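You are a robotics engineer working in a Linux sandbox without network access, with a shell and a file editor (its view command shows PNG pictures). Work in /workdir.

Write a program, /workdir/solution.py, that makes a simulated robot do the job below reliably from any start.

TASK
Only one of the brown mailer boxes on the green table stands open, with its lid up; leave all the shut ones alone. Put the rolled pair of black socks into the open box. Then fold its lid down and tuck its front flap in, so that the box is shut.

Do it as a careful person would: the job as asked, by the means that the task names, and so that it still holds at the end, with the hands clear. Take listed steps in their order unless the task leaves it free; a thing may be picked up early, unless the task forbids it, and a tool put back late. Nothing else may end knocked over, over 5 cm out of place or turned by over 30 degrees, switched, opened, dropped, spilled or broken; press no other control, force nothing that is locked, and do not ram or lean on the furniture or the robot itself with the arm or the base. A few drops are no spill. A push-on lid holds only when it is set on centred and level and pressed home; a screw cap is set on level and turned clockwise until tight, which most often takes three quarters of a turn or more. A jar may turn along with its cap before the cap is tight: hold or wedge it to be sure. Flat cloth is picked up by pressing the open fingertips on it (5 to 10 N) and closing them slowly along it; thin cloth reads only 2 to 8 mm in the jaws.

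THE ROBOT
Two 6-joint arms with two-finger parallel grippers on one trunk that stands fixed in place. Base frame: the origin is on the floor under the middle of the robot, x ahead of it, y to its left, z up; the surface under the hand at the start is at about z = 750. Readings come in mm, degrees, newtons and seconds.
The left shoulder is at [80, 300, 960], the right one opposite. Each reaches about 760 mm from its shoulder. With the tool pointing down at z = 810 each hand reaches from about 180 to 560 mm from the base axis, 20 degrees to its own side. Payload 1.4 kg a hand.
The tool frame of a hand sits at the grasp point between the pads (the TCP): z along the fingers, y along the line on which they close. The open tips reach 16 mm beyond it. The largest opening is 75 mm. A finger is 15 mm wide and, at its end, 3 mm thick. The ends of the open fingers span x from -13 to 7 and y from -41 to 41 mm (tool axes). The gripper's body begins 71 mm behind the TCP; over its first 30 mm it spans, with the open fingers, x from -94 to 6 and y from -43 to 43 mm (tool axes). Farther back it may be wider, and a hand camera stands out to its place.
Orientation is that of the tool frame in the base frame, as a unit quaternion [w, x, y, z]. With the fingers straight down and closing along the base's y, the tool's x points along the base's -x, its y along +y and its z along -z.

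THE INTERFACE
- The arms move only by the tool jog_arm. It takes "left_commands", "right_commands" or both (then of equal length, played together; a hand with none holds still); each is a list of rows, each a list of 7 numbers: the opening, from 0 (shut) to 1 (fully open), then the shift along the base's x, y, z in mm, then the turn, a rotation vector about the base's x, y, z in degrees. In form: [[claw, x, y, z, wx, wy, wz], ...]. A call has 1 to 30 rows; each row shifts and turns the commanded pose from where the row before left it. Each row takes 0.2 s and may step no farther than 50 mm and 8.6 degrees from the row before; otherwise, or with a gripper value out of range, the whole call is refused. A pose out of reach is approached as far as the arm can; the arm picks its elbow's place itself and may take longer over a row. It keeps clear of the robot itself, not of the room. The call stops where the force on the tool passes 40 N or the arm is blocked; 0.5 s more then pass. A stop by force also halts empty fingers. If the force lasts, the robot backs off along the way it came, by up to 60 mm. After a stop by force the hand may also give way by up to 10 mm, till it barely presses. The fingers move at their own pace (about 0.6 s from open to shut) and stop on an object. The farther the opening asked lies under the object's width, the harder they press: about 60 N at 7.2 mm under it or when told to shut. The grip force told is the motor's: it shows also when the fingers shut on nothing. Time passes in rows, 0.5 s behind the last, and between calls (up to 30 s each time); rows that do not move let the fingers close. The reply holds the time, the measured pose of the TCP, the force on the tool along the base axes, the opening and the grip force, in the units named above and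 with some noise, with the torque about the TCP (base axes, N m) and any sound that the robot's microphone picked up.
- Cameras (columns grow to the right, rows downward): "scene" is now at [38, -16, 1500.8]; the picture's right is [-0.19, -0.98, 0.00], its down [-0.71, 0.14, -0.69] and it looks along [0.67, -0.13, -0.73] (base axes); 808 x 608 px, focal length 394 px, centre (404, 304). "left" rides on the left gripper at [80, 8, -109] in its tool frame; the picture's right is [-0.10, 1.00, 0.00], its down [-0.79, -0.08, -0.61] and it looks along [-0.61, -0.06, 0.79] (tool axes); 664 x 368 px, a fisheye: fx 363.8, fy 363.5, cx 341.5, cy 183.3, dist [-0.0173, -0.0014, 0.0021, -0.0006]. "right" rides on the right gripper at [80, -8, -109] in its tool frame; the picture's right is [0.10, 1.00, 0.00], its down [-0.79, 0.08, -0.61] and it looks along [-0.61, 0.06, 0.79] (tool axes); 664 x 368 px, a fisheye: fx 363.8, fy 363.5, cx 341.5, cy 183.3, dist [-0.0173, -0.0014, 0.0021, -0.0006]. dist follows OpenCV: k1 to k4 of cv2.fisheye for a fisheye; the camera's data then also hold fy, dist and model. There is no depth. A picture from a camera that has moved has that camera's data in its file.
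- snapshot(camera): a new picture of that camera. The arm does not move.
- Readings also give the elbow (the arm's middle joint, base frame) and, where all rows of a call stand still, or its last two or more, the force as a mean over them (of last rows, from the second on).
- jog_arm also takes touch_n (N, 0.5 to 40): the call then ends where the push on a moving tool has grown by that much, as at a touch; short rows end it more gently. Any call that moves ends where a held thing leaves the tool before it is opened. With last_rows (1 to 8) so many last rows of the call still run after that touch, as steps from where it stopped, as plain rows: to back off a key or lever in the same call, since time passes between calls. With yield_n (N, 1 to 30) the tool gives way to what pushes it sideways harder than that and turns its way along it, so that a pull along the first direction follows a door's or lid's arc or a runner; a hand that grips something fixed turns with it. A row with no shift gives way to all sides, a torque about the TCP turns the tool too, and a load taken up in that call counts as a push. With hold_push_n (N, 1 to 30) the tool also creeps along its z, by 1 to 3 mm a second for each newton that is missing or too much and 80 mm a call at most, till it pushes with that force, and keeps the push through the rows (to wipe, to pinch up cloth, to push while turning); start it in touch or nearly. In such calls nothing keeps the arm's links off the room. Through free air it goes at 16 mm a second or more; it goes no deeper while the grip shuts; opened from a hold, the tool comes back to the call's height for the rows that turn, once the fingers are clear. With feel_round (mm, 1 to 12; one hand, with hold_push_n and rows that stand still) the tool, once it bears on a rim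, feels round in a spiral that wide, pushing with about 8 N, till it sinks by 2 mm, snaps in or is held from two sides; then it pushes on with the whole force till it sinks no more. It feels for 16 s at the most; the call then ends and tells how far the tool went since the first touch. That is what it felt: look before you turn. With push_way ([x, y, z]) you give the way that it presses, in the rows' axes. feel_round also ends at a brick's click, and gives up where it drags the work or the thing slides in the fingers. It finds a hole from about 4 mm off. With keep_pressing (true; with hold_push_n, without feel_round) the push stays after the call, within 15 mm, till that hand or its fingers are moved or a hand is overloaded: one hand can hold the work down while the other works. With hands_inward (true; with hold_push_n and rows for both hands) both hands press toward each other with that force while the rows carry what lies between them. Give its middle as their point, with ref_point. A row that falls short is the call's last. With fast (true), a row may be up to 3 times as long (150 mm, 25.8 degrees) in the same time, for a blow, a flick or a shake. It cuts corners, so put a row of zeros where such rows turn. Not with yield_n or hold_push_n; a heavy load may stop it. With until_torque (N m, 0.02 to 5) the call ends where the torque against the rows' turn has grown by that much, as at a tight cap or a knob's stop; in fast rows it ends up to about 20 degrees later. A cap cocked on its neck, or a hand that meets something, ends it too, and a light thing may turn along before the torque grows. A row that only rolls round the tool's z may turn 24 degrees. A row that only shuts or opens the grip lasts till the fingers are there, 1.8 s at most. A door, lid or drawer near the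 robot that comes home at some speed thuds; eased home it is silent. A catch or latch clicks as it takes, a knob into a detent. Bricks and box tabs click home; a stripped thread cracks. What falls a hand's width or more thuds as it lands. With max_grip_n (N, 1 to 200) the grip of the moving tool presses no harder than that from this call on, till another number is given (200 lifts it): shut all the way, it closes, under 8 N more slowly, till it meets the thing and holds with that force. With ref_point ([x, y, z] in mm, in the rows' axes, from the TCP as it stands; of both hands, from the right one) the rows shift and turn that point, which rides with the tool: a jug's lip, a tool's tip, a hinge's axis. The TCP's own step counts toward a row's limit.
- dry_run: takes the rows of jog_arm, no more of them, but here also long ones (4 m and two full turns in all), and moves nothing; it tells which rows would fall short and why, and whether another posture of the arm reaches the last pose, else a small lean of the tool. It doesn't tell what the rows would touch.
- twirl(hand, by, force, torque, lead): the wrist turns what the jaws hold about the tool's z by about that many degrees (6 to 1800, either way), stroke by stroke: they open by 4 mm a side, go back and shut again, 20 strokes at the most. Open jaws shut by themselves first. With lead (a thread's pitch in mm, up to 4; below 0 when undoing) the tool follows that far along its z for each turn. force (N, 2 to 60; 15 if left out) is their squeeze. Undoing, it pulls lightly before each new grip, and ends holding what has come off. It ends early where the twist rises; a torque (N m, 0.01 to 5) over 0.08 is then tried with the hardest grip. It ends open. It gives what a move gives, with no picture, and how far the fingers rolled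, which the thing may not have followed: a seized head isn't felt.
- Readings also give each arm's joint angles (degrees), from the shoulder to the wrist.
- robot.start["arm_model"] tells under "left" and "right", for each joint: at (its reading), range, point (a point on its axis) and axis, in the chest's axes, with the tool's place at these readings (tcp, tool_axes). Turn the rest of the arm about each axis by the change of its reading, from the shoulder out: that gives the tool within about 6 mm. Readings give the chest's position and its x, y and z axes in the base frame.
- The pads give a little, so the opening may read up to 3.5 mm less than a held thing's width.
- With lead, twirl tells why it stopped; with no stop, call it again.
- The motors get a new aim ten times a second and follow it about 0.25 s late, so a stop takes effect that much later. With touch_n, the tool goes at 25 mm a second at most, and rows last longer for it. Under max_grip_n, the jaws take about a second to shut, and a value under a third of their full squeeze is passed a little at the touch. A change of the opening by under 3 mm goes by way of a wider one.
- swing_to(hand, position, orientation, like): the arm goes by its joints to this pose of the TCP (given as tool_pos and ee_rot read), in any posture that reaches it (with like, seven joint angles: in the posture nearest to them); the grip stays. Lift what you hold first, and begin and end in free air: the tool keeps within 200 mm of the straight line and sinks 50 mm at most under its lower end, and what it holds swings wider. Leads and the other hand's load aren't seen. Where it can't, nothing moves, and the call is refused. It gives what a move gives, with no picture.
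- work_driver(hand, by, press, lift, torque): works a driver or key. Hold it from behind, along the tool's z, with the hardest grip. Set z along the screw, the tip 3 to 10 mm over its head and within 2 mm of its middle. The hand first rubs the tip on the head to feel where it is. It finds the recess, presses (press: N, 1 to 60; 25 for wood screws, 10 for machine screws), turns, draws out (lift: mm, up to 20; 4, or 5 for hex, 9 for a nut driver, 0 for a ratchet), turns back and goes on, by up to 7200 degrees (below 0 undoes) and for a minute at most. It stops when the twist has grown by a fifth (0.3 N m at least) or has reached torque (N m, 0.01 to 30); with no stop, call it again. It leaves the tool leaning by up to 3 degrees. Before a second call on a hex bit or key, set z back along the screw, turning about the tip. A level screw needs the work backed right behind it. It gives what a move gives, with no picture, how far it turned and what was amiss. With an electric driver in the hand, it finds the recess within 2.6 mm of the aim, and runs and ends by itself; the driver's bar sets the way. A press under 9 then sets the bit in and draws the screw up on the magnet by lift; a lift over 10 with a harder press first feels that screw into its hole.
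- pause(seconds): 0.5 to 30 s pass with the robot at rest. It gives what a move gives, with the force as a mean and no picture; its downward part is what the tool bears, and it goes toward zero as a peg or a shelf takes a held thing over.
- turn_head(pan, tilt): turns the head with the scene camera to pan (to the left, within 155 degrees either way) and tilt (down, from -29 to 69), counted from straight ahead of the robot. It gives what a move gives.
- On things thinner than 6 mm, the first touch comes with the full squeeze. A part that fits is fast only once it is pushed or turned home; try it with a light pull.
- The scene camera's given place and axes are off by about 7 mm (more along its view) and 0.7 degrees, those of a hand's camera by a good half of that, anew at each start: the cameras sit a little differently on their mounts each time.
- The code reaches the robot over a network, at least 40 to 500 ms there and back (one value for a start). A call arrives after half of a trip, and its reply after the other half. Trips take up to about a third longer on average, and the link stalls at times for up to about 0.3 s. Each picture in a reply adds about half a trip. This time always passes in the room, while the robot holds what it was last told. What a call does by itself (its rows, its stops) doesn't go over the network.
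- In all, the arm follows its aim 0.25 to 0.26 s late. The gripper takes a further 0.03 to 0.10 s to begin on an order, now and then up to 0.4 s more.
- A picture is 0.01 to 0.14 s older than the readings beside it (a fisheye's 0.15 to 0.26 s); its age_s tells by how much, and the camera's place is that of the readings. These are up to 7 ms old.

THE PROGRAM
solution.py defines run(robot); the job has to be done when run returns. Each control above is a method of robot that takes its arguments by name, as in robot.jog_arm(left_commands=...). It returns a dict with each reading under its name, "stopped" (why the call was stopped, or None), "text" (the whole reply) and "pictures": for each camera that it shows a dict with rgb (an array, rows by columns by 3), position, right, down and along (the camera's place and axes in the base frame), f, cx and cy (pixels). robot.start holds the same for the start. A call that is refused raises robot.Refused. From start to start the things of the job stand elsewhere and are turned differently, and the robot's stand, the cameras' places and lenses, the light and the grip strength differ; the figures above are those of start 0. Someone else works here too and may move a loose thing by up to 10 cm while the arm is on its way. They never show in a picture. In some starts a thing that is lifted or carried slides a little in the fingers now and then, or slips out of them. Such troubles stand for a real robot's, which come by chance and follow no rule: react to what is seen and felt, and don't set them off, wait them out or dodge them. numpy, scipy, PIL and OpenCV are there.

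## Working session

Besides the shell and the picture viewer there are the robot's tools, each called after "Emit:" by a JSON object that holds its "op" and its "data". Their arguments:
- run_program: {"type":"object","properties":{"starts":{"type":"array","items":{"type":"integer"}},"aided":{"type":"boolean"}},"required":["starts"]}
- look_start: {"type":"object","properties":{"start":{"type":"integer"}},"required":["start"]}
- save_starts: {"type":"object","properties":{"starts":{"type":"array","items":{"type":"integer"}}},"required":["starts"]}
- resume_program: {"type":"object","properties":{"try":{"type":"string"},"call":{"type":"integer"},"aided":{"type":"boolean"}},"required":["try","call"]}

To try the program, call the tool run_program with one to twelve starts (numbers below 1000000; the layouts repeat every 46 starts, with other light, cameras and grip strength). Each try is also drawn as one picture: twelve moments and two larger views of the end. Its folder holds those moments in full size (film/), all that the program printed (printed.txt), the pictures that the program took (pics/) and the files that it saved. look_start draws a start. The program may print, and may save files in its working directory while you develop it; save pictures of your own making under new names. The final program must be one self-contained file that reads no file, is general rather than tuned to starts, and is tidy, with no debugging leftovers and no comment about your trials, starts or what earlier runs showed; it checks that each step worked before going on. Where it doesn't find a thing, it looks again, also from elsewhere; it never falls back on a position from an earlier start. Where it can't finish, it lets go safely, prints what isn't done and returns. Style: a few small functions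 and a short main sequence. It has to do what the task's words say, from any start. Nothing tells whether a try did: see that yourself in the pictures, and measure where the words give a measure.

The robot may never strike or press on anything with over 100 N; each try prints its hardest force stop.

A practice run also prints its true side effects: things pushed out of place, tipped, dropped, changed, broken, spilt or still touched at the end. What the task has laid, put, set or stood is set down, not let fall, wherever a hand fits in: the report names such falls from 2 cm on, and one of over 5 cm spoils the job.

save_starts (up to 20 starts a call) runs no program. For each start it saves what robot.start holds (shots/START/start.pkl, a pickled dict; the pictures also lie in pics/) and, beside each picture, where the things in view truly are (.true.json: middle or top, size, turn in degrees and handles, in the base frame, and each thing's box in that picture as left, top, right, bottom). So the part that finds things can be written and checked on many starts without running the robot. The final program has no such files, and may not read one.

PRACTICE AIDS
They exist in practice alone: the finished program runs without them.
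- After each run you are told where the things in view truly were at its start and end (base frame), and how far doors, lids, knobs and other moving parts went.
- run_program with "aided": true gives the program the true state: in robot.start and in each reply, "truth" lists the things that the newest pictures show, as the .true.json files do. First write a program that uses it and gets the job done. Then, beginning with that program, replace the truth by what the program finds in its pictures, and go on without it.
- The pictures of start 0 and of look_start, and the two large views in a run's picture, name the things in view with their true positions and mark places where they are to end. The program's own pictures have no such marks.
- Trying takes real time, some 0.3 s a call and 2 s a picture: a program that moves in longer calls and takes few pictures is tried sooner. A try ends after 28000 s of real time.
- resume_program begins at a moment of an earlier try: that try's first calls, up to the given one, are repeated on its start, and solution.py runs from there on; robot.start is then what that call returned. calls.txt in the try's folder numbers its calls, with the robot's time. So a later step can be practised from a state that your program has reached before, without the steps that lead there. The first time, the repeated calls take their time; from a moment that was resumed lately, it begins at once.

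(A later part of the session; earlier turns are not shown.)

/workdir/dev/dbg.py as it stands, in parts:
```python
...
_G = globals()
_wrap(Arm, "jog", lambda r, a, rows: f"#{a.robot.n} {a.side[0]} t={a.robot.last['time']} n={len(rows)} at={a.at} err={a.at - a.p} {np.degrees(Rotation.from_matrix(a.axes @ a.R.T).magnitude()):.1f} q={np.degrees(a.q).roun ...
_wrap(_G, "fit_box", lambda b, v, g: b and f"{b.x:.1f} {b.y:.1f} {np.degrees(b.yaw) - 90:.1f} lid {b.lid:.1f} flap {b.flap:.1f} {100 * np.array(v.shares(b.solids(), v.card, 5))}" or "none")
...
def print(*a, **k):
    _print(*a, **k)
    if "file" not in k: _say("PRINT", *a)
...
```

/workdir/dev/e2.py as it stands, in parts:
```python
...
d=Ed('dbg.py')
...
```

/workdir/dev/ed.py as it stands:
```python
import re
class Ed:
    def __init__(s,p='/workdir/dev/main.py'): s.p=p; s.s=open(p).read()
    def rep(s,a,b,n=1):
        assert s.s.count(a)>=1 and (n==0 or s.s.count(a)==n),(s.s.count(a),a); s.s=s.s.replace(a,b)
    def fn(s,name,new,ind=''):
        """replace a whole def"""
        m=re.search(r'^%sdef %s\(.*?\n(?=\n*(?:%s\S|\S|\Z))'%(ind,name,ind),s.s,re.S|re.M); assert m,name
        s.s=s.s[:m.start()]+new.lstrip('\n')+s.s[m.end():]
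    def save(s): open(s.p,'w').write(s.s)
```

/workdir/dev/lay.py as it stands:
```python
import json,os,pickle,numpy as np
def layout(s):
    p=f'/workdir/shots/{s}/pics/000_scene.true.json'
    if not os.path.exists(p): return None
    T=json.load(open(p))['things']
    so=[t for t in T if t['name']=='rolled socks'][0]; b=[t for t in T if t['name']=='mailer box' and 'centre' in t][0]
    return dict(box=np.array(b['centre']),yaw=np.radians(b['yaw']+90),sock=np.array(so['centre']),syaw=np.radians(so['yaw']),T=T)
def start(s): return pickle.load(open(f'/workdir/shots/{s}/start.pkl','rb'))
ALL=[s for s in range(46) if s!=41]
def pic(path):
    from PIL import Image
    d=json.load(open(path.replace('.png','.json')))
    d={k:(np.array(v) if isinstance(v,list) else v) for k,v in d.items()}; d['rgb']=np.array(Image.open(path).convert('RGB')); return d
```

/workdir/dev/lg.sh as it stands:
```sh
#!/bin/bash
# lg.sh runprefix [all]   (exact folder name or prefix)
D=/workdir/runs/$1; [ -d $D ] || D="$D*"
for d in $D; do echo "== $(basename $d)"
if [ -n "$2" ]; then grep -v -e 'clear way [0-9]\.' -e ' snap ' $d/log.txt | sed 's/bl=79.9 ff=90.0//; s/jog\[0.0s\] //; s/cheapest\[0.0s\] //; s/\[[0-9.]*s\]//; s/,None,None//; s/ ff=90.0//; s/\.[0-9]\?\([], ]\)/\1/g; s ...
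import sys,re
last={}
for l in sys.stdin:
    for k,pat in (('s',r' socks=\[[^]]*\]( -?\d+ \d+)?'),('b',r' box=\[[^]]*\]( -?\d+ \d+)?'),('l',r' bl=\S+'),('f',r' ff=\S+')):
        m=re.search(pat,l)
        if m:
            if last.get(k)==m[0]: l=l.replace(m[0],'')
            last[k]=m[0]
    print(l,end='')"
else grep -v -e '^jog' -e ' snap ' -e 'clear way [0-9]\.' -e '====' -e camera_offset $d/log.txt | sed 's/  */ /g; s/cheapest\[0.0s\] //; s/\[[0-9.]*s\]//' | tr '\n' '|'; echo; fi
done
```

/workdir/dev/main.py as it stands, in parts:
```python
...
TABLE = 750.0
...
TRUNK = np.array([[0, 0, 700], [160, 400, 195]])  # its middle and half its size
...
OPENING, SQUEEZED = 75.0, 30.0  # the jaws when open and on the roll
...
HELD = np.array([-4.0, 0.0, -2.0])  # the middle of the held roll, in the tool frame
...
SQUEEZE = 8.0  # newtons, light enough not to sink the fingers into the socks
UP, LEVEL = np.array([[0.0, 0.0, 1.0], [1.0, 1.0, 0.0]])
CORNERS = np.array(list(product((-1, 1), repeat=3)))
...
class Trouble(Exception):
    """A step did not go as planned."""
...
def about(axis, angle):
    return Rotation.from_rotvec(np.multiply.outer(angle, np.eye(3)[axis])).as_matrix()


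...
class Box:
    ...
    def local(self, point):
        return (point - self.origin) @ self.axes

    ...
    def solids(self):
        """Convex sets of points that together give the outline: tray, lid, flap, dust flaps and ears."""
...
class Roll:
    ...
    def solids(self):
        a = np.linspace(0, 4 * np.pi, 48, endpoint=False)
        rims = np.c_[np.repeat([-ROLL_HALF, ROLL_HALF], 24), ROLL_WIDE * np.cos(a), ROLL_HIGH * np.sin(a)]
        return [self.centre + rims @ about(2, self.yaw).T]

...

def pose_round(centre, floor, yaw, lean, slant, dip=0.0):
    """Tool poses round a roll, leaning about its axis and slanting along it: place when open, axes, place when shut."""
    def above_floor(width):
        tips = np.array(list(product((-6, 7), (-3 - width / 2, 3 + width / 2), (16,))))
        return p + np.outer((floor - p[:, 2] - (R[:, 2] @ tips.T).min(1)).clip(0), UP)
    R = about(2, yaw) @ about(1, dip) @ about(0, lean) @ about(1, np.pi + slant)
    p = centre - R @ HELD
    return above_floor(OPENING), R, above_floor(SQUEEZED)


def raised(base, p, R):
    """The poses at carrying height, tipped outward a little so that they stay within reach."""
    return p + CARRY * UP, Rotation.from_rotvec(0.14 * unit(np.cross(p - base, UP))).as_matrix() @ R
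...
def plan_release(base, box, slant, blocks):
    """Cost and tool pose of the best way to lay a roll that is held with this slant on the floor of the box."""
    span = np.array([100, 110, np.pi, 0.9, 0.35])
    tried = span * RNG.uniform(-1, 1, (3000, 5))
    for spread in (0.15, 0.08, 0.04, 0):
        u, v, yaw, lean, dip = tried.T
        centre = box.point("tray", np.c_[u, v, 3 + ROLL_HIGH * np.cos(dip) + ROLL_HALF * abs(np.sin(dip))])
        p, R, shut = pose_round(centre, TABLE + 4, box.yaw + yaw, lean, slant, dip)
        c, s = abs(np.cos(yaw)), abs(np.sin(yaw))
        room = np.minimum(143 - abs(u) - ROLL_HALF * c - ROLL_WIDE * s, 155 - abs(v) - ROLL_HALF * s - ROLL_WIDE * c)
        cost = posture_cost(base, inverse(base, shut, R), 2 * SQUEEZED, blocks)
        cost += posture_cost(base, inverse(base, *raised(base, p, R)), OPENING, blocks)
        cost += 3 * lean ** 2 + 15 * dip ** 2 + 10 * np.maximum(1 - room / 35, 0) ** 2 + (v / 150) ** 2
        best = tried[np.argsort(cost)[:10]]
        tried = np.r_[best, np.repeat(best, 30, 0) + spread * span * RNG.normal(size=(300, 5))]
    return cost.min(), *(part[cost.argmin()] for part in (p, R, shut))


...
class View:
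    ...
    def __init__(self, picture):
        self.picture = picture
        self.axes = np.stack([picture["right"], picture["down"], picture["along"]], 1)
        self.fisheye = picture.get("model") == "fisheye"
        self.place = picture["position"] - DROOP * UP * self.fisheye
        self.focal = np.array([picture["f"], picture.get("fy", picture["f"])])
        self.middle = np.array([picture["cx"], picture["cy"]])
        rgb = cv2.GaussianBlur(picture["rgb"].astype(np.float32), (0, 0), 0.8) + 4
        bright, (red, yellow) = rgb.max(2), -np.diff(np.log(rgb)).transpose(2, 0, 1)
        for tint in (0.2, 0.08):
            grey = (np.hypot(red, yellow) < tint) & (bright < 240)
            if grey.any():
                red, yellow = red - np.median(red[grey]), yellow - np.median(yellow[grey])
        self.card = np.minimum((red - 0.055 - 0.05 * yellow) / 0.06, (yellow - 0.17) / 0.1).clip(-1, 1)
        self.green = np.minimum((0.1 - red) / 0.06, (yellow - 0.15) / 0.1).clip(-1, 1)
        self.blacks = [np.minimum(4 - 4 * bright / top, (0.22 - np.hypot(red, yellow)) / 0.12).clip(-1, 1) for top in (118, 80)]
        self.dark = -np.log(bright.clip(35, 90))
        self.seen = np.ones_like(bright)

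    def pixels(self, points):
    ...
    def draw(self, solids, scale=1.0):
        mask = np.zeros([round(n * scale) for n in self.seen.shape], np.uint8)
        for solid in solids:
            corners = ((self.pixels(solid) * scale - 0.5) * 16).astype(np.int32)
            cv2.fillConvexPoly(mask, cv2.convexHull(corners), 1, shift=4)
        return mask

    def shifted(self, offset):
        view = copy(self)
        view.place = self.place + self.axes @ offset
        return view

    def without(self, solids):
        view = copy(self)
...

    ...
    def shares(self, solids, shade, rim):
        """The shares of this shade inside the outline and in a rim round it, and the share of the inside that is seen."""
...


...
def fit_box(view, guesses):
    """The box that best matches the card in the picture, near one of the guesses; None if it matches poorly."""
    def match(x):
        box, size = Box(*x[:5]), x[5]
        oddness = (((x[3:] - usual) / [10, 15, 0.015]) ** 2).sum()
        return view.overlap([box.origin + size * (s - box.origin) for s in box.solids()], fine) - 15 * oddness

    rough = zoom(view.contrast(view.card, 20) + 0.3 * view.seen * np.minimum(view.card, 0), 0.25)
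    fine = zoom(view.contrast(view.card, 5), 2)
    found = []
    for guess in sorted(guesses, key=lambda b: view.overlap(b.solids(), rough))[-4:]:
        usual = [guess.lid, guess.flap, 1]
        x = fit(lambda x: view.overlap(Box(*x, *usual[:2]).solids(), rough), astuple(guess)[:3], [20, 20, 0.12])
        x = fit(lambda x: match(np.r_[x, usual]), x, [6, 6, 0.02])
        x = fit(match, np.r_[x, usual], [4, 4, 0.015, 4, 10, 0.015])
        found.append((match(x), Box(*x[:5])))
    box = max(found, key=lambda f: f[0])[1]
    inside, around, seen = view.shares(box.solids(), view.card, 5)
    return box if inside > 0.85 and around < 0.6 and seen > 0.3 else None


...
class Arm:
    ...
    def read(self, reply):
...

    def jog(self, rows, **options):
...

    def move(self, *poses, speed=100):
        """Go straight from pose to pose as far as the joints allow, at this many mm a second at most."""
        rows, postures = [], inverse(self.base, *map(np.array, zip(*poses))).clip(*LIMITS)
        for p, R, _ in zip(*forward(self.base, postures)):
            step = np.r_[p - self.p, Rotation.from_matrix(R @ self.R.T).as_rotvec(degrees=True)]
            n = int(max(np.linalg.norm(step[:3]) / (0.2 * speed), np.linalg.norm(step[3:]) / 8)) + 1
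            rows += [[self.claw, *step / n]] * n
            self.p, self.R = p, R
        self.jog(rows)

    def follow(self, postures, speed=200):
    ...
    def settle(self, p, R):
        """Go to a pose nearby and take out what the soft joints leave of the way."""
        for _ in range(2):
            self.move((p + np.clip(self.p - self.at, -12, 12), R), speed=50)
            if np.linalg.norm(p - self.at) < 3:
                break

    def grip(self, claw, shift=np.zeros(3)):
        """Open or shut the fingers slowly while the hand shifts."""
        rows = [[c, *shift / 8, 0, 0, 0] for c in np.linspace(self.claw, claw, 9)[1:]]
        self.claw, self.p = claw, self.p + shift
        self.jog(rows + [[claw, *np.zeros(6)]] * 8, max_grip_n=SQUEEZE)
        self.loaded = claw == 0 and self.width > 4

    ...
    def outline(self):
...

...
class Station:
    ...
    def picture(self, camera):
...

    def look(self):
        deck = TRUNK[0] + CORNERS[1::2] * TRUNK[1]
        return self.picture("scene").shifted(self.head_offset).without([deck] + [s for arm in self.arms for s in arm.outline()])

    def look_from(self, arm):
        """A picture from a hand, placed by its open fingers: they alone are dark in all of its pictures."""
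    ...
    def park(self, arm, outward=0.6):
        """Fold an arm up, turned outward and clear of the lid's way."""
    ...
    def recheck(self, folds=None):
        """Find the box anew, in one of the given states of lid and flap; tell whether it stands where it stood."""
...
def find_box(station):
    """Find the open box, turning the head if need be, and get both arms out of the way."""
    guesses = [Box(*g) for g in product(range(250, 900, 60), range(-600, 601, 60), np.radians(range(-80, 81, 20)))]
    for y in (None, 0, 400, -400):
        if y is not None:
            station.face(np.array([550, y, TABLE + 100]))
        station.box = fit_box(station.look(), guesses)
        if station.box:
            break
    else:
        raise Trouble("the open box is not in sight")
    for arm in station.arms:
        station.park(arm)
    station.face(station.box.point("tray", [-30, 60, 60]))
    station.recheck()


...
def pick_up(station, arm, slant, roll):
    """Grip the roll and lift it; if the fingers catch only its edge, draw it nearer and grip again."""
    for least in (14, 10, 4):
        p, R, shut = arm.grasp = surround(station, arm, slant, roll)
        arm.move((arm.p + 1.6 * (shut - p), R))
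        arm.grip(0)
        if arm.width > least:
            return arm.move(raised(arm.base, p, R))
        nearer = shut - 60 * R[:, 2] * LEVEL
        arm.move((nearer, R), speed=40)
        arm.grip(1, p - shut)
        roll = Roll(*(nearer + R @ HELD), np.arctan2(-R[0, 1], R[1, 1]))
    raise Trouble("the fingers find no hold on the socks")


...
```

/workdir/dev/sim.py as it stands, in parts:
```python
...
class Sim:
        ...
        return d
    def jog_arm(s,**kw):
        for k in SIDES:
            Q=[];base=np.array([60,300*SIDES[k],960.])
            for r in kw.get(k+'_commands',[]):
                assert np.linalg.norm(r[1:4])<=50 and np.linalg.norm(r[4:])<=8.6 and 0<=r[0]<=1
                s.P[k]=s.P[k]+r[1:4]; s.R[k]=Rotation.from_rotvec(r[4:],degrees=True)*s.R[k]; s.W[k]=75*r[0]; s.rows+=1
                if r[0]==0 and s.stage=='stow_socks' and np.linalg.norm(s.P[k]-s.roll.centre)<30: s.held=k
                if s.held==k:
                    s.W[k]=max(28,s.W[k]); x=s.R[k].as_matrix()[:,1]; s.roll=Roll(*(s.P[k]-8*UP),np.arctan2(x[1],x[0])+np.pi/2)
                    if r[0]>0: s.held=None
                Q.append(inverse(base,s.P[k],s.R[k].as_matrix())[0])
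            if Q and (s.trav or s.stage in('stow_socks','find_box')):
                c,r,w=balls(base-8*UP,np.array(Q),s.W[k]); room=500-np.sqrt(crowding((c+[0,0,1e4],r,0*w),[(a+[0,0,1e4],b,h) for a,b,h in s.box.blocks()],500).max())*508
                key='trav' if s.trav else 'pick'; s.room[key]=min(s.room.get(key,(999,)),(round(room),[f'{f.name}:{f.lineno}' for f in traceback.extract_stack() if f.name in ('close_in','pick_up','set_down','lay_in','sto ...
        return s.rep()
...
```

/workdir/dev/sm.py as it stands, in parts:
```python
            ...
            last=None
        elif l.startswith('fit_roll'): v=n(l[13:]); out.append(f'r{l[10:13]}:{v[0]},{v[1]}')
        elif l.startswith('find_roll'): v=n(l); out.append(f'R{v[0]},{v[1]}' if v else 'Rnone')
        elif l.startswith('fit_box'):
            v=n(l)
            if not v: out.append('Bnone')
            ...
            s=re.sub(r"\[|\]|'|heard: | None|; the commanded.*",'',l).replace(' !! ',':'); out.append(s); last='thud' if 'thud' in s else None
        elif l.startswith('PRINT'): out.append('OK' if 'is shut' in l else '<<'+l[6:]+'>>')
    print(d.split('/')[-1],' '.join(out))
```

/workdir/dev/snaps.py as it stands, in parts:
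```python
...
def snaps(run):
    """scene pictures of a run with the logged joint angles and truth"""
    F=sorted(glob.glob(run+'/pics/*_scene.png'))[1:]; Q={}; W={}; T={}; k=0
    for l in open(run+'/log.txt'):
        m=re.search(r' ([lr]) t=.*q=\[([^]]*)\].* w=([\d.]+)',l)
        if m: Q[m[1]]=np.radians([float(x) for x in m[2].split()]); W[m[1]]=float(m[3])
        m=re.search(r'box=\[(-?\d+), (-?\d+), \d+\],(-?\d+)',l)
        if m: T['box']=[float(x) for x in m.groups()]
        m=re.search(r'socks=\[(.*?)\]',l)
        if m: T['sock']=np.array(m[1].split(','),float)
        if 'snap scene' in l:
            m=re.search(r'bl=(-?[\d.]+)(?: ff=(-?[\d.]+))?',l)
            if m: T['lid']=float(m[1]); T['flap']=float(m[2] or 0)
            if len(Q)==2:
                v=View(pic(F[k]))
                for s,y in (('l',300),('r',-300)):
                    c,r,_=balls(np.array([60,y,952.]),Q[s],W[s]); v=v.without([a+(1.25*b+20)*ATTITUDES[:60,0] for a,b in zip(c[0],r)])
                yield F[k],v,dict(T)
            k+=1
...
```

View /workdir/pics/a.png

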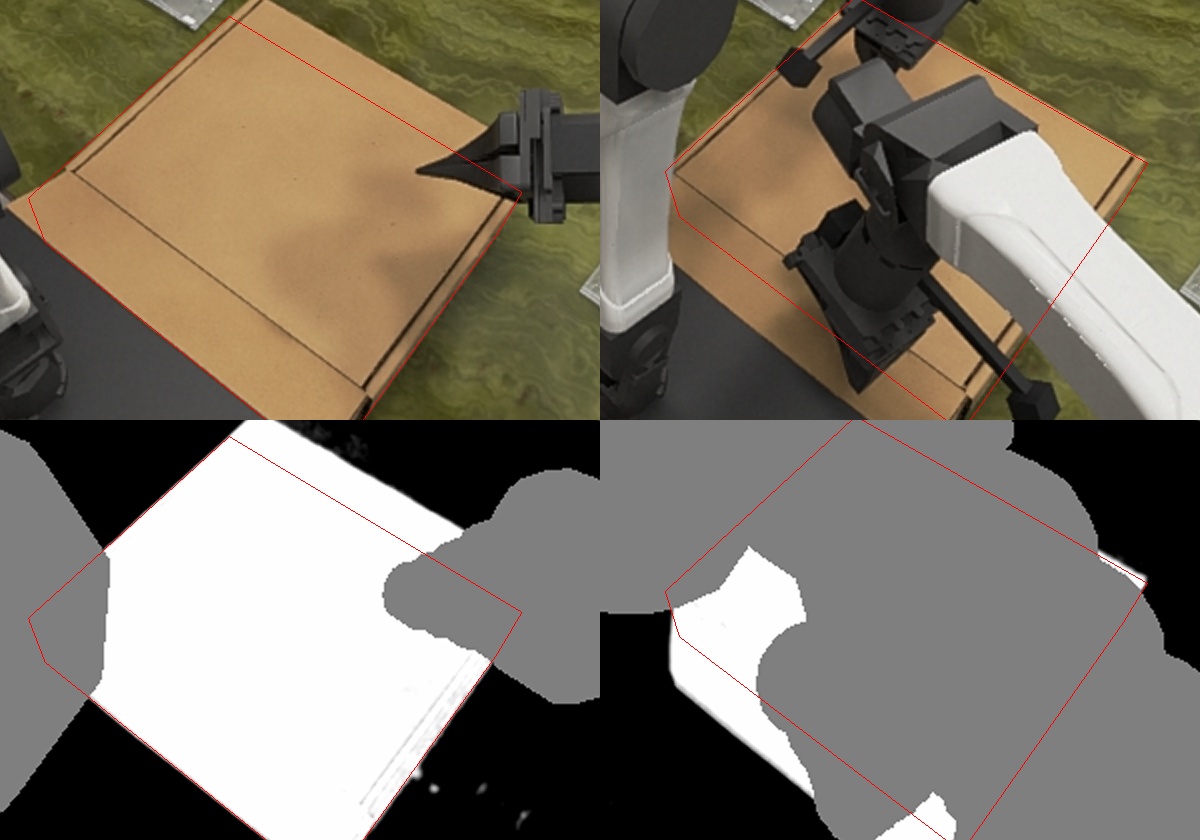

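```bash
cd /workdir/dev; export OMP_NUM_THREADS=1; cat > e13.py <<'E'
from ed import *
e=Ed()
e.rep('''        self.dark = -np.log(bright.clip(35, 90))
''','''        self.dark = -np.log(bright.clip(35, 90))
        self.coloured = (np.maximum(self.card, self.green) > 0.7) & (bright > 70)
''')
e.fn('without','''    def without(self, solids, but=False):
        view = copy(self)
        view.seen = self.seen * ((self.draw(solids) == 0) | but)
        return view
''','    ')
e.fn('look','''    def look(self):
        """A picture from the head, without the black and white robot."""
        view, deck = self.picture("scene").shifted(self.head_offset), TRUNK[0] + CORNERS[1::2] * TRUNK[1]
        return view.without([deck] + [s for arm in self.arms for s in arm.outline()], but=view.coloured)
''','    ')
e.rep('seen > 0.3 else','seen > 0.2 else')
e.fn('pose_round','''def pose_round(centre, floor, yaw, lean, slant, dip=0.0):
    """Tool poses round a roll, leaning about its axis and slanting along it: place when open, axes, place when shut.

    The fingertips stay above the floor, and the lower one stays beside the roll instead of shoving it away."""
    def above_floor(width):
        tips = np.array(list(product((-6, 7), (-3 - width / 2, 3 + width / 2), (16,))))
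        return p + np.outer((floor + 2 - p[:, 2] - (R[:, 2] @ tips.T).min(1)).clip(0), UP)
    R = about(2, yaw) @ about(1, dip) @ about(0, lean) @ about(1, np.pi + slant)
    beside = OPENING / 2 * np.cos(lean) - 16 * abs(np.sin(lean)) * np.cos(slant)
    p = centre - R @ HELD - about(2, yaw)[:, :, 1] * (np.sign(lean) * (14 - beside).clip(0))[:, None]
    return above_floor(OPENING), R, above_floor(SQUEEZED)
''')
e.rep('pose_round(centre, TABLE + 4,','pose_round(centre, TABLE + 3,')
e.fn('jog','''    def jog(self, rows, touching=False, **options):
        """Play the rows. A stop is trouble, unless it is by force and the hand is meant to be touching."""
        for k in range(0, len(rows), 30):
            reply = self.robot.jog_arm(**{f"{self.side}_commands": np.array(rows[k:k + 30]).tolist()}, **options)
            self.read(reply)
            self.thud |= "thud" in reply["text"]
            if reply["stopped"] or "out of reach" in reply["text"]:
                self.p, self.R = self.at, self.axes
                self.loaded &= "left the tool" not in reply["text"]
                if not touching:
                    raise Trouble(f"the {self.side} arm {reply['stopped'] or 'fell short'}")
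                return
'''.replace("unless it is by force and the hand","unless the hand"),'    ')
e.rep('def move(self, *poses, speed=100):','def move(self, *poses, speed=100, touching=False):')
e.rep('        self.jog(rows)\n','        self.jog(rows, touching)\n')
e.rep('''self.move((p + np.clip(self.p - self.at, -12, 12), R), speed=50)''','''self.move((p + np.clip(self.p - self.at, -8, 12), R), speed=50, touching=True)''')
e.rep('''        self.jog(rows + [[claw, *np.zeros(6)]] * 8, max_grip_n=SQUEEZE)
''','''        self.jog(rows, touching=True, max_grip_n=SQUEEZE)
        self.jog([[claw, *np.zeros(6)]] * 4)
''')
e.rep('arm.move((arm.p + 1.6 * (shut - p), R))','arm.move((arm.p + 1.4 * (shut - p), R), speed=40, touching=True)')
e.rep('''    if station.box:
        for arm in station.arms:
            station.park(arm)
''','''    if station.box:
        for arm in station.arms:
            station.park(arm)
        station.recheck([(80, 90), (30, 90), (0, 80), (0, 40), (0, 0)])
''')
e.save()
E
python3 e13.py; sed -i 's/v=v.without(\[a+(1.25\*b+20)\*ATTITUDES\[:60,0\] for a,b in zip(c\[0\],r)\])/v=v.without([a+(1.25*b+20)*ATTITUDES[:60,0] for a,b in zip(c[0],r)]+[TRUNK[0] + CORNERS[1::2] * TRUNK[1]],but=v.coloured)/' snaps.py; cat t17.py; grep -m2 -n 'snap scene' ../runs/020_start12/log.txt; grep 'snap scene' ../runs/020_start12/log.txt | tail -1
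```

```text
from snaps import *
import time,sys
for run in sys.argv[1:]:
    print(run)
    for f,v,T in snaps('../runs/'+run):
        if 'box' not in T or T['box'][0]>800: continue
        x,y,a=T['box']; t=Box(x,y,np.radians(a+90),T['lid'],T['flap'])
        folds=[(80,90)] if T['lid']>40 else [(0,80)] if T['flap']>60 else [(0,0),(0,20),(0,50),(0,80)]
        t0=time.time(); b=fit_box(v,[Box(x+dx,y+dy,t.yaw,*f) for f in folds for dx in(-20,20) for dy in (-20,20)])
        print('  ',f[-13:-10],T['lid'],T['flap'],b and (np.r_[t.local(b.origin)[:2],np.degrees(b.yaw-t.yaw),b.lid,b.flap]),f'{time.time()-t0:.1f}',end=';')
    print()
1:  #2 snap scene ff=90.0 bl=79.9 box=[384, 260, 792],-90.0,0 socks=[266, 616, 780],162.0,0
9:  #9 snap scene ff=90.0 bl=79.9 box=[384, 260, 792],-90.0,0 socks=[266, 616, 780],162.0,0
  #74 snap scene ff=109.4 bl=-0.0 box=[387, 261, 792],-89.0,0 socks=[370, 265, 780],None,None
```

```bash
cd /workdir/dev; export OMP_NUM_THREADS=1; python3 - <<'E'
s=open('snaps.py').read()
s=s.replace("""            if m: T['lid']=float(m[1]); T['flap']=float(m[2] or 0)""","""            ff=re.search(r'ff=(-?[\\d.]+)',l)
            if m: T['lid']=float(m[1]); T['flap']=float(ff[1]) if ff else 0""")
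open('snaps.py','w').write(s)
s=open('t17.py').read()
s=s.replace("""print('  ',f[-13:-10],T['lid'],T['flap'],b and (np.r_[t.local(b.origin)[:2],np.degrees(b.yaw-t.yaw),b.lid,b.flap]),f'{time.time()-t0:.1f}',end=';')""","""print(*(np.r_[t.local(b.origin)[:2],np.degrees(b.yaw-t.yaw),b.lid-t.lid,b.flap-t.flap,100*v.shares(b.solids(),v.card,5)[1],100*v.shares(b.solids(),v.card,5)[2]].round().astype(int) if b else ['none']),end=' | ')""")
open('t17.py','w').write(s)
E
(python3 t17.py 020_start12 020_start2 020_start6 > /tmp/a.txt &); python3 t17.py 020_start73 020_start9 020_start42; sleep 3; cat /tmp/a.txt
```

```text
020_start73
8 -5 1 1 16 26 100 | 8 -5 1 1 16 26 100 | 8 -5 1 1 16 27 100 | 8 -4 1 2 11 33 81 | 8 -5 1 2 17 27 100 | 8 -5 1 1 18 27 100 | 8 -5 1 1 19 27 100 | 7 -6 0 -1 2 0 99 | 8 -6 0 -1 1 1 85 | 9 -5 0 0 2 1 100 | 
020_start9
4 1 -1 1 -9 33 100 | 5 1 -1 2 0 33 100 | 4 -1 -1 1 -5 39 81 | 4 0 0 2 6 31 100 | 4 0 0 1 8 30 100 | 4 0 0 2 7 30 100 | 1 0 0 0 0 3 99 | 2 0 0 0 -2 2 93 | 2 0 0 0 -2 1 100 | 
020_start42
0 1 2 -1 -2 32 100 | 0 1 1 -1 0 32 100 | 0 1 1 -1 -1 33 100 | 0 1 2 -1 -2 32 100 | -1 0 2 -1 -1 41 81 | 1 1 1 -1 -1 32 100 | 0 1 1 -1 0 32 100 | 0 1 2 -1 0 33 100 | -4 2 1 -2 1 18 100 | -1 1 1 -4 -1 9 91 | -1 1 1 -2 0 2 100 | 
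```

```bash
cd /workdir/dev; export OMP_NUM_THREADS=1; cat /tmp/a.txt; sed -i 's/def jog_arm(s,\*\*kw):/def jog_arm(s,**kw):/' sim.py; sed -i 's/lambda r, a, rows: f/lambda r, a, rows, *_: f/' dbg.py; python3 - <<'E'
s=open('sm.py').read()
s=s.replace("""elif l.startswith('fit_roll'): v=n(l[13:]); out.append(f'r{l[10:13]}:{v[0]},{v[1]}')""","""elif l.startswith('fit_roll'):
            v=n(l[13:]); x=f'r{l[10:13]}:{v[0]},{v[1]},{v[2]-773}'
            if W.pop('r',0): out[-1]=max(out[-1],x)
            else: out.append(x); W['r']=1""")
s=s.replace("""r"\\[|\\]|'|heard: | None|; the commanded.*\"""","""r"\\[|\\]|'|heard: | None|; the commanded.*| \\(the readings.*|the force on the tool passed its limit at| \\(left hand\\)\"""")
s=s.replace("'<<'+l[6:]+'>>'","'<<'+l[6:70]+'>>'").replace("else 5)","else 8)")
open('sm.py','w').write(s)
E
python3 sim.py 0 42 27 8 12; cat main.py dbg.py > ../solution.py
```

```text
020_start12
5 4 0 1 18 23 100 | 5 4 0 1 18 23 100 | 5 4 0 1 18 22 100 | 5 4 0 1 17 23 76 | 5 4 0 1 17 24 100 | 5 4 0 1 17 24 100 | 5 4 0 1 18 23 100 | 6 4 0 2 -21 1 94 | 6 4 0 0 -29 0 43 | 6 4 0 0 -30 0 43 | 6 4 0 0 -30 0 43 | 
020_start2
7 -1 0 0 0 16 100 | 7 -1 0 0 0 16 100 | 7 -1 -1 0 -1 18 71 | 7 -1 0 0 0 15 100 | 7 -1 0 0 0 15 100 | 7 -1 0 0 0 15 100 | 4 1 -1 0 3 5 99 | 6 0 0 0 3 2 87 | 9 -1 -1 -2 3 1 100 | 
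020_start6
-10 4 -1 0 0 26 100 | -9 3 -1 0 1 26 100 | -9 3 -1 0 -1 29 100 | -10 4 -1 -1 4 26 75 | -9 3 0 0 0 28 100 | -9 3 0 0 0 27 100 | -10 3 0 0 -2 31 100 | -14 4 0 0 -1 6 100 | -10 4 0 0 1 0 67 | -13 4 0 -1 -3 8 100 | 
42  332 9s
27  363 8s
8 ta_box 7.3 (2, 'set_down:745') 337 8s
12 re_flap 22.4 377 13s
```

Emit:
{"op": "run_program", "data": {"starts": [42,73,12,54], "aided": true}}

```text
start 42: the program ran to its end; ended at 161 s after 81 calls; force stops 0; side effects: none; picture: runs/021_start42/film.png
truly, at the start (base frame, mm): rolled socks middle [773.0, 192.0, 780.0], turned 101.0 degrees; mailer box top [553.0, -115.0, 753.0], turned -135.0 degrees; mailer box lid middle [641.0, -203.0, 979.0], turned to 79.9 degrees (shut 0.0, open 112.0); front flap middle [615.0, -176.0, 1166.0], turned to 90.0 degrees (shut 0.0, open 90.0); dust flap middle [500.0, -298.0, 971.0], turned to 0.0 degrees (shut 0.0, open 60.0); bagged grey top middle [310.0, -509.0, 783.0], turned -136.0 degrees; bagged light blue top middle [288.0, -530.0, 798.0], turned -133.0 degrees; bagged black top middle [334.0, -524.0, 764.0], turned -137.0 degrees; bagged rainbow top middle [300.0, -599.0, 815.0], turned -138.0 degrees; mailer box middle [554.0, -115.0, 792.0], turned -135.0 degrees; bagged orange sweatshirt middle [499.0, -683.0, 775.0], turned -138.0 degrees
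truly, at the end (base frame, mm): rolled socks middle [499.0, -104.0, 777.0]; mailer box lid middle [554.0, -115.0, 832.0], turned to -0.0 degrees (shut 0.0, open 112.0); front flap middle [449.0, -10.0, 793.0], turned to 0.1 degrees (shut 0.0, open 90.0); bagged light blue top middle [288.0, -530.0, 798.0], turned -133.0 degrees; bagged grey top middle [310.0, -509.0, 783.0], turned -136.0 degrees; bagged rainbow top middle [300.0, -599.0, 815.0], turned -138.0 degrees; bagged black top middle [334.0, -524.0, 764.0], turned -137.0 degrees; dust flap middle [437.0, -236.0, 798.0], turned to 1.0 degrees (shut 0.0, open 60.0); bagged yellow top middle [475.0, -724.0, 797.0], turned -147.0 degrees; bagged orange sweatshirt middle [499.0, -683.0, 775.0], turned -138.0 degrees
truly, parts that move: mailer box lid turns from 0 (shut) to 112 (open) degrees: 79.9 at the start, -0 to 79.9 on the way, -0 at the end; front flap turns from 0 (shut) to 90 (open) degrees: 90 at the start, 0.1 to 90 on the way, 0.1 at the end; dust flap turns from 0 (shut) to 60 (open) degrees: 0 at the start, 0 to 1 on the way, 1 at the end; dust flap turns from 0 (shut) to 60 (open) degrees: 0 at the start, 0 to 0.3 on the way, 0.3 at the end; dust flap turns from 0 (shut) to 60 (open) degrees: 0 at the start, 0 to 0 on the way, 0 at the end; front flap turns from 0 (shut) to 90 (open) degrees: 90 at the start, 90 to 90 on the way, 90 at the end; front flap turns from 0 (shut) to 90 (open) degrees: 0 at the start, 0 to 0 on the way, 0 at the end; front flap turns from 0 (shut) to 90 (open) degrees: 0 at the start, 0 to 0 on the way, 0 at the end
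The socks are in the box and the box is shut.

start 73: the program ran to its end; ended at 200 s after 81 calls; force stops 0; side effects: none; picture: runs/021_start73/film.png
truly, at the start (base frame, mm): rolled socks middle [786.0, 267.0, 780.0], turned -108.0 degrees; mailer box top [537.0, -41.0, 753.0], turned -132.0 degrees; mailer box lid middle [631.0, -124.0, 979.0], turned to 79.9 degrees (shut 0.0, open 112.0); front flap middle [603.0, -99.0, 1166.0], turned to 90.0 degrees (shut 0.0, open 90.0); dust flap middle [496.0, -227.0, 971.0], turned to 0.0 degrees (shut 0.0, open 60.0); bagged grey top middle [380.0, -509.0, 783.0], turned -136.0 degrees; bagged light blue top middle [359.0, -530.0, 798.0], turned -133.0 degrees; bagged black top middle [405.0, -524.0, 764.0], turned -137.0 degrees; bagged rainbow top middle [370.0, -599.0, 815.0], turned -138.0 degrees; mailer box middle [538.0, -42.0, 792.0], turned -132.0 degrees; bagged orange sweatshirt middle [570.0, -683.0, 775.0], turned -138.0 degrees; dust flap middle [717.0, 23.0, 971.0], turned to 0.0 degrees (shut 0.0, open 60.0)
truly, at the end (base frame, mm): rolled socks middle [519.0, -5.0, 779.0]; mailer box lid middle [540.0, -41.0, 832.0], turned to -0.0 degrees (shut 0.0, open 112.0); front flap middle [429.0, 58.0, 793.0], turned to 0.1 degrees (shut 0.0, open 90.0); bagged light blue top middle [359.0, -530.0, 798.0], turned -133.0 degrees; bagged grey top middle [380.0, -509.0, 783.0], turned -136.0 degrees; bagged rainbow top middle [370.0, -599.0, 815.0], turned -138.0 degrees; bagged black top middle [405.0, -524.0, 764.0], turned -137.0 degrees; dust flap middle [431.0, -168.0, 798.0], turned to 1.0 degrees (shut 0.0, open 60.0)
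truly, parts that move: mailer box lid turns from 0 (shut) to 112 (open) degrees: 79.9 at the start, -0 to 79.9 on the way, -0 at the end; front flap turns from 0 (shut) to 90 (open) degrees: 90 at the start, -0 to 90 on the way, 0.1 at the end; dust flap turns from 0 (shut) to 60 (open) degrees: 0 at the start, 0 to 0 on the way, 0 at the end; dust flap turns from 0 (shut) to 60 (open) degrees: 0 at the start, 0 to 0.1 on the way, 0.1 at the end; dust flap turns from 0 (shut) to 60 (open) degrees: 0 at the start, 0 to 1 on the way, 1 at the end; dust flap turns from 0 (shut) to 60 (open) degrees: 0.1 at the start, 0.1 to 0.1 on the way, 0.1 at the end; dust flap turns from 0 (shut) to 60 (open) degrees: 0.5 at the start, 0.5 to 0.5 on the way, 0.5 at the end; dust flap turns from 0 (shut) to 60 (open) degrees: 0.5 at the start, 0.5 to 0.7 on the way, 0.7 at the end
The socks are in the box and the box is shut.

start 12: the program ran to its end; ended at 267 s after 105 calls; force stops 0; side effects: none; picture: runs/021_start12/film.png
truly, at the start (base frame, mm): rolled socks middle [266.0, 616.0, 780.0], turned 162.0 degrees; mailer box top [383.0, 260.0, 753.0], turned -90.0 degrees; mailer box lid middle [508.0, 260.0, 979.0], turned to 79.9 degrees (shut 0.0, open 112.0); front flap middle [471.0, 260.0, 1166.0], turned to 90.0 degrees (shut 0.0, open 90.0); bagged light blue top middle [579.0, -222.0, 798.0], turned -88.0 degrees; bagged grey top middle [579.0, -191.0, 783.0], turned -91.0 degrees; bagged rainbow top middle [635.0, -262.0, 815.0], turned -93.0 degrees; bagged black top middle [607.0, -184.0, 764.0], turned -92.0 degrees; dust flap middle [475.0, 427.0, 971.0], turned to 0.0 degrees (shut 0.0, open 60.0); dust flap middle [475.0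, 93.0, 971.0], turned to 0.0 degrees (shut 0.0, open 60.0); mailer box middle [384.0, 260.0, 792.0], turned -90.0 degrees; bagged navy top middle [617.0, 677.0, 782.0], turned -88.0 degrees; dress on a hanger middle [466.0, -728.0, 803.0], turned 89.0 degrees
truly, at the end (base frame, mm): rolled socks middle [356.0, 271.0, 780.0]; mailer box lid middle [387.0, 261.0, 832.0], turned to -0.0 degrees (shut 0.0, open 112.0); front flap middle [197.0, 260.0, 841.0], turned to 109.4 degrees (shut 0.0, open 90.0); dust flap middle [388.0, 429.0, 798.0], turned to 1.0 degrees (shut 0.0, open 60.0); mailer box middle [387.0, 261.0, 792.0], turned -90.0 degrees; dust flap middle [391.0, 94.0, 798.0], turned to 1.0 degrees (shut 0.0, open 60.0); dress on a hanger middle [466.0, -728.0, 803.0], turned 89.0 degrees; bagged light blue top middle [579.0, -222.0, 798.0], turned -88.0 degrees
truly, parts that move: mailer box lid turns from 0 (shut) to 112 (open) degrees: 79.9 at the start, 0 to 79.9 on the way, -0 at the end; front flap turns from 0 (shut) to 90 (open) degrees: 90 at the start, 90 to 109.4 on the way, 109.4 at the end; dust flap turns from 0 (shut) to 60 (open) degrees: 0 at the start, 0 to 0.1 on the way, 0.1 at the end; dust flap turns from 0 (shut) to 60 (open) degrees: 0 at the start, 0 to 0.1 on the way, 0.1 at the end; dust flap turns from 0 (shut) to 60 (open) degrees: 0 at the start, 0 to 1 on the way, 1 at the end; dust flap turns from 0 (shut) to 60 (open) degrees: 0.3 at the start, 0.3 to 0.4 on the way, 0.4 at the end; dust flap turns from 0 (shut) to 60 (open) degrees: 0.3 at the start, 0.3 to 0.4 on the way, 0.4 at the end; dust flap turns from 0 (shut) to 60 (open) degrees: 0.4 at the start, 0.4 to 1 on the way, 1 at the end
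tuck_flap: the front flap still stands out
tuck_flap: the front flap still stands out
tuck_flap: the front flap still stands out
Not done: tuck flap

start 54: the program ran to its end; ended at 162 s after 77 calls; force stops 0; side effects: none; picture: runs/021_start54/film.png
truly, at the start (base frame, mm): rolled socks middle [752.0, 204.0, 780.0], turned -132.0 degrees; mailer box top [602.0, -228.0, 753.0], turned -139.0 degrees; mailer box lid middle [684.0, -322.0, 979.0], turned to 79.9 degrees (shut 0.0, open 112.0); front flap middle [660.0, -294.0, 1166.0], turned to 90.0 degrees (shut 0.0, open 90.0); dust flap middle [537.0, -407.0, 971.0], turned to 0.0 degrees (shut 0.0, open 60.0); mailer box middle [603.0, -228.0, 792.0], turned -139.0 degrees; bagged grey top middle [239.0, -509.0, 783.0], turned -136.0 degrees; bagged black top middle [264.0, -524.0, 764.0], turned -137.0 degrees; bagged light blue top middle [217.0, -530.0, 798.0], turned -133.0 degrees; bagged rainbow top middle [229.0, -599.0, 815.0], turned -138.0 degrees; bagged orange sweatshirt middle [428.0, -683.0, 775.0], turned -138.0 degrees; dust flap middle [789.0, -188.0, 971.0], turned to 0.0 degrees (shut 0.0, open 60.0); front flap middle [805.0, -358.0, 793.0], turned to 0.0 degrees (shut 0.0, open 90.0); bagged yellow top middle [404.0, -724.0, 797.0], turned -147.0 degrees; ribbon middle [697.0, -591.0, 751.0], its own corners [[764.0, -617.0, 751.0], [726.0, -652.0, 751.0], [711.0, -661.0, 751.0], [753.0, -631.0, 751.0]], 100% lying open
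truly, at the end (base frame, mm): rolled socks middle [581.0, -175.0, 778.0]; mailer box lid middle [604.0, -229.0, 832.0], turned to -0.0 degrees (shut 0.0, open 112.0); front flap middle [506.0, -117.0, 793.0], turned to 0.1 degrees (shut 0.0, open 90.0); bagged light blue top middle [217.0, -530.0, 798.0], turned -133.0 degrees; bagged grey top middle [239.0, -509.0, 783.0], turned -136.0 degrees; bagged rainbow top middle [229.0, -599.0, 815.0], turned -138.0 degrees; bagged black top middle [264.0, -524.0, 764.0], turned -137.0 degrees; dust flap middle [479.0, -341.0, 798.0], turned to 1.0 degrees (shut 0.0, open 60.0); bagged orange sweatshirt middle [428.0, -683.0, 775.0], turned -138.0 degrees; bagged yellow top middle [404.0, -724.0, 797.0], turned -147.0 degrees
truly, parts that move: mailer box lid turns from 0 (shut) to 112 (open) degrees: 79.9 at the start, -0 to 79.9 on the way, -0 at the end; front flap turns from 0 (shut) to 90 (open) degrees: 90 at the start, 90 to 90 on the way, 90 at the end; dust flap turns from 0 (shut) to 60 (open) degrees: 0 at the start, 0 to 0.2 on the way, 0.2 at the end; dust flap turns from 0 (shut) to 60 (open) degrees: 0 at the start, 0 to 0.2 on the way, 0.2 at the end; front flap turns from 0 (shut) to 90 (open) degrees: 0 at the start, 0 to 0 on the way, 0 at the end; front flap turns from 0 (shut) to 90 (open) degrees: 90 at the start, 0.1 to 90 on the way, 0.1 at the end; dust flap turns from 0 (shut) to 60 (open) degrees: 0 at the start, 0 to 1 on the way, 1 at the end; front flap turns from 0 (shut) to 90 (open) degrees: 0 at the start, 0 to 0 on the way, 0 at the end
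The socks are in the box and the box is shut.
```

```bash
cd /workdir/dev; python3 sm.py 021
```

```text
021_start12 B390,263,-90,80,85 Rnone R272,629 r.79:259,634,8 r.89:260,634,5 r.83:260,630,5 r.88:261,630,4 r.84:256,620,-1 r.88:254,618,5 w33 B379,268,-90,84,92 w1 B380,268,-90,80,107 R353,281 #54:thud(e4) B383,270,-89,0,109 c_flap_22.0 B383,270,-89,2,92 <<tuck_flap: the front flap still stands out>> c_flap_22.1 <<tuck_flap: the front flap still stands out>> c_flap_22.5 <<tuck_flap: the front flap still stands out>> <<Not done: tuck flap>>
021_start42 B555,-118,-134,80,88 R775,199 r.66:771,198,17 r.78:773,195,15 r.79:766,188,9 r.90:766,187,8 r.91:765,187,9 r.81:780,179,7 r.84:800,176,6 r.82:806,182,9 w19 w16 R500,-108 #59:thud(e1) B551,-114,-134,-2,81 #75:thud(e19) B552,-116,-134,-2,0 OK
021_start54 B615,-222,-138,79,89 R761,217 r.80:750,207,-10 r.69:745,213,-19 r.85:751,209,-6 r.78:784,188,-11 r.84:777,180,-7 r.82:773,177,-7 r.83:775,180,-8 w25 B605,-231,-139,80,87 R581,-177 #55:thud(e6) B601,-225,-139,-1,82 #71:thud(e18) B604,-228,-139,0,0 OK
021_start73 B543,-50,-131,80,85 B541,-51,-131,82,105 R790,259 r.85:776,262,21 r.87:786,267,13 r.84:781,269,19 r.91:826,264,12 r.89:827,265,10 r.82:813,260,14 r.88:812,259,13 r.80:835,256,13 r.84:834,256,13 w17 w14 B539,-44,-131,81,105 w11 B537,-44,-131,81,112 R520,-11 #55:thud(e5) B538,-42,-132,-1,81 #73:thud(e20) B540,-43,-131,0,1 OK
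```

```bash
cd /workdir/dev; sed -i "s/W.pop('r',0)/W.pop('pair',0)/; s/W\['r'\]=1/W['pair']=1/" sm.py; ./lg.sh 021_start12 all | grep -e '^ *#' | cut -c1-150 | sed -n 12,52p; ls ../runs/021_start12/film
```

```text
#29 l t=48 n=1 at=[251 620 766] err=[-1 0 -3] 0 q=[50 41 100 42 -6 70] F=[1 1 0] w=75 socks=[262 609 777]
#30 l t=53 n=8 at=[250 618 765] err=[-2 -2 -3] 0 q=[50 41 100 42 -6 70] F=[2 2 0] w=32
#31 l t=54 n=4 at=[250 618 765] err=[-2 -2 -3] 0 q=[50 41 100 42 -6 70] F=[1 2 0] w=32
#32 l t=56 n=8 at=[250 617 903] err=[-1 -3 -7] 1 q=[50 21 96 58 -6 70] F=[-1 0 -3] w=32 socks=[261 609 914]
#33 l t=64 n=28 at=[354 262 916] err=[0 0 1] 0 q=[5 1 118 54 8 -81] F=[3 1 1] w=32 socks=[354 270 931]
#36 l t=69 n=6 at=[354 262 802] err=[0 0 2] 0 q=[4 19 125 36 6 -82] F=[-1 0 2] w=32 socks=[356 270 819]
#37 l t=70 n=4 at=[355 262 773] err=[2 0 1] 0 q=[5 24 127 30 6 -82] F=[0 0 2] w=32 socks=[358 270 790]
#38 l t=71 n=1 at=[355 262 773] err=[1 0 0] 0 q=[4 24 127 30 6 -82] F=[0 0 0] w=32
#39 l t=79 n=8 at=[354 263 773] err=[0 0 0] 0 q=[5 24 127 29 6 -82] F=[0 0 0] w=75 socks=[354 271 780]
#40 l t=80 n=4 at=[354 263 773] err=[0 0 0] 0 q=[5 24 127 29 6 -82] F=[1 0 0] w=75
#41 l t=82 n=7 at=[351 264 849] err=[-3 0 -5] 0 q=[5 13 120 48 6 -82] F=[0 -1 -2] w=75
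#42 l t=88 n=8 at=[351 264 851] err=[-2 0 -3] 0 q=[5 13 120 49 6 -82] F=[1 0 -1] w=1
#43 l t=89 n=4 at=[351 264 851] err=[-2 0 -3] 0 q=[5 13 120 49 6 -82] F=[0 0 -1] w=1
#44 l t=90 n=4 at=[351 266 913] err=[-2 1 -6] 0 q=[6 1 118 54 7 -81] F=[0 -1 -2] w=1
#45 l t=95 n=20 at=[98 508 979] err=[2 2 0] 1 q=[80 -15 115 68 0 0] F=[0 1 2] w=1
#51 r t=114 n=36 at=[543 36 1086] err=[-1 -3 2] 0 q=[21 33 79 0 -72 -99] F=[-5 -2 -1] w=0
 #54 !! ['heard: thud'] None
#55 r t=125 n=31 at=[350 129 995] err=[3 0 -2] 0 q=[41 31 80 37 -68 -87] F=[-1 0 0] w=0 ff=109 bl=0 box=[386 261 792] -90 0 socks=[356 271 780]
#60 r t=142 n=32 at=[235 -418 979] err=[3 0 0] 0 q=[-34 -14 114 69 0 0] F=[3 -1 3] w=0
#61 l t=146 n=15 at=[387 301 906] err=[-3 0 0] 0 q=[-1 16 100 56 -3 1] F=[-7 1 -1] w=1
#62 r t=152 n=28 at=[173 152 892] err=[2 -2 3] 0 q=[68 54 47 75 -25 -11] F=[-5 -12 -1] w=0
#65 l t=157 n=6 at=[391 302 849] err=[-1 0 0] 0 q=[-1 28 98 54 -2 2] F=[-6 -1 0] w=1
#66 l t=159 n=8 at=[391 302 838] err=[10 0 33] 2 q=[-1 27 102 49 -2 2] F=[3 0 19] w=1
#67 r t=163 n=17 at=[174 155 863] err=[-32 0 67] 7 q=[73 53 53 68 -13 -17] F=[-4 -3 21] w=0 ff=108
#68 r t=167 n=17 at=[172 153 891] err=[1 -1 1] 0 q=[68 55 45 75 -26 -11] F=[-2 -5 -2] w=0 ff=109
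#69 l t=168 n=3 at=[391 303 902] err=[0 0 -3] 0 q=[-1 17 99 56 -3 2] F=[0 0 0] w=1
#70 r t=174 n=27 at=[233 -419 978] err=[1 -1 0] 0 q=[-35 -14 114 69 0 -1] F=[4 -3 3] w=0
#71 l t=176 n=7 at=[234 421 978] err=[2 3 0] 0 q=[34 -14 114 68 -1 0] F=[3 1 2] w=1
#76 l t=188 n=7 at=[387 303 904] err=[-3 0 -2] 0 q=[-1 16 101 55 -3 1] F=[-5 0 0] w=1
#77 r t=195 n=28 at=[173 150 892] err=[2 -4 3] 0 q=[68 53 47 75 -25 -11] F=[-5 -12 -2] w=0
#80 l t=200 n=6 at=[391 303 849] err=[-1 0 0] 0 q=[-1 28 98 54 -3 2] F=[-4 0 0] w=1
#81 l t=202 n=8 at=[391 303 838] err=[11 0 33] 3 q=[-1 26 103 48 -3 2] F=[3 0 19] w=1
#82 r t=206 n=17 at=[176 155 863] err=[-29 0 67] 6 q=[73 53 52 68 -12 -17] F=[-2 0 22] w=0 ff=108
#83 r t=210 n=17 at=[171 152 890] err=[0 -1 1] 0 q=[68 54 46 75 -26 -11] F=[-3 -9 -2] w=0 ff=109
#84 l t=211 n=3 at=[390 302 900] err=[0 0 -6] 0 q=[-1 17 100 55 -3 1] F=[1 0 0] w=1
#85 r t=217 n=27 at=[234 -418 979] err=[2 0 0] 0 q=[-34 -14 114 69 0 0] F=[3 -1 2] w=0
#86 l t=219 n=7 at=[234 418 980] err=[2 0 1] 0 q=[34 -14 114 69 -1 0] F=[2 2 1] w=1
#91 l t=232 n=7 at=[389 301 906] err=[-1 0 0] 0 q=[-3 17 99 57 -6 2] F=[-6 0 -1] w=1
#92 r t=238 n=27 at=[173 150 891] err=[1 -2 2] 0 q=[66 47 61 63 -30 -8] F=[0 0 0] w=0
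#95 l t=243 n=6 at=[394 300 852] err=[2 0 3] 0 q=[-4 26 101 51 -7 5] F=[0 0 2] w=1
#96 l t=245 n=8 at=[390 300 839] err=[10 0 34] 2 q=[-5 25 106 46 -8 5] F=[3 -1 21] w=1
00_0s.png
01_13s.png
02_33s.png
03_64s.png
04_88s.png
05_101s.png
06_128s.png
07_154s.png
08_181s.png
09_221s.png
10_240s.png
11_267s.png
```

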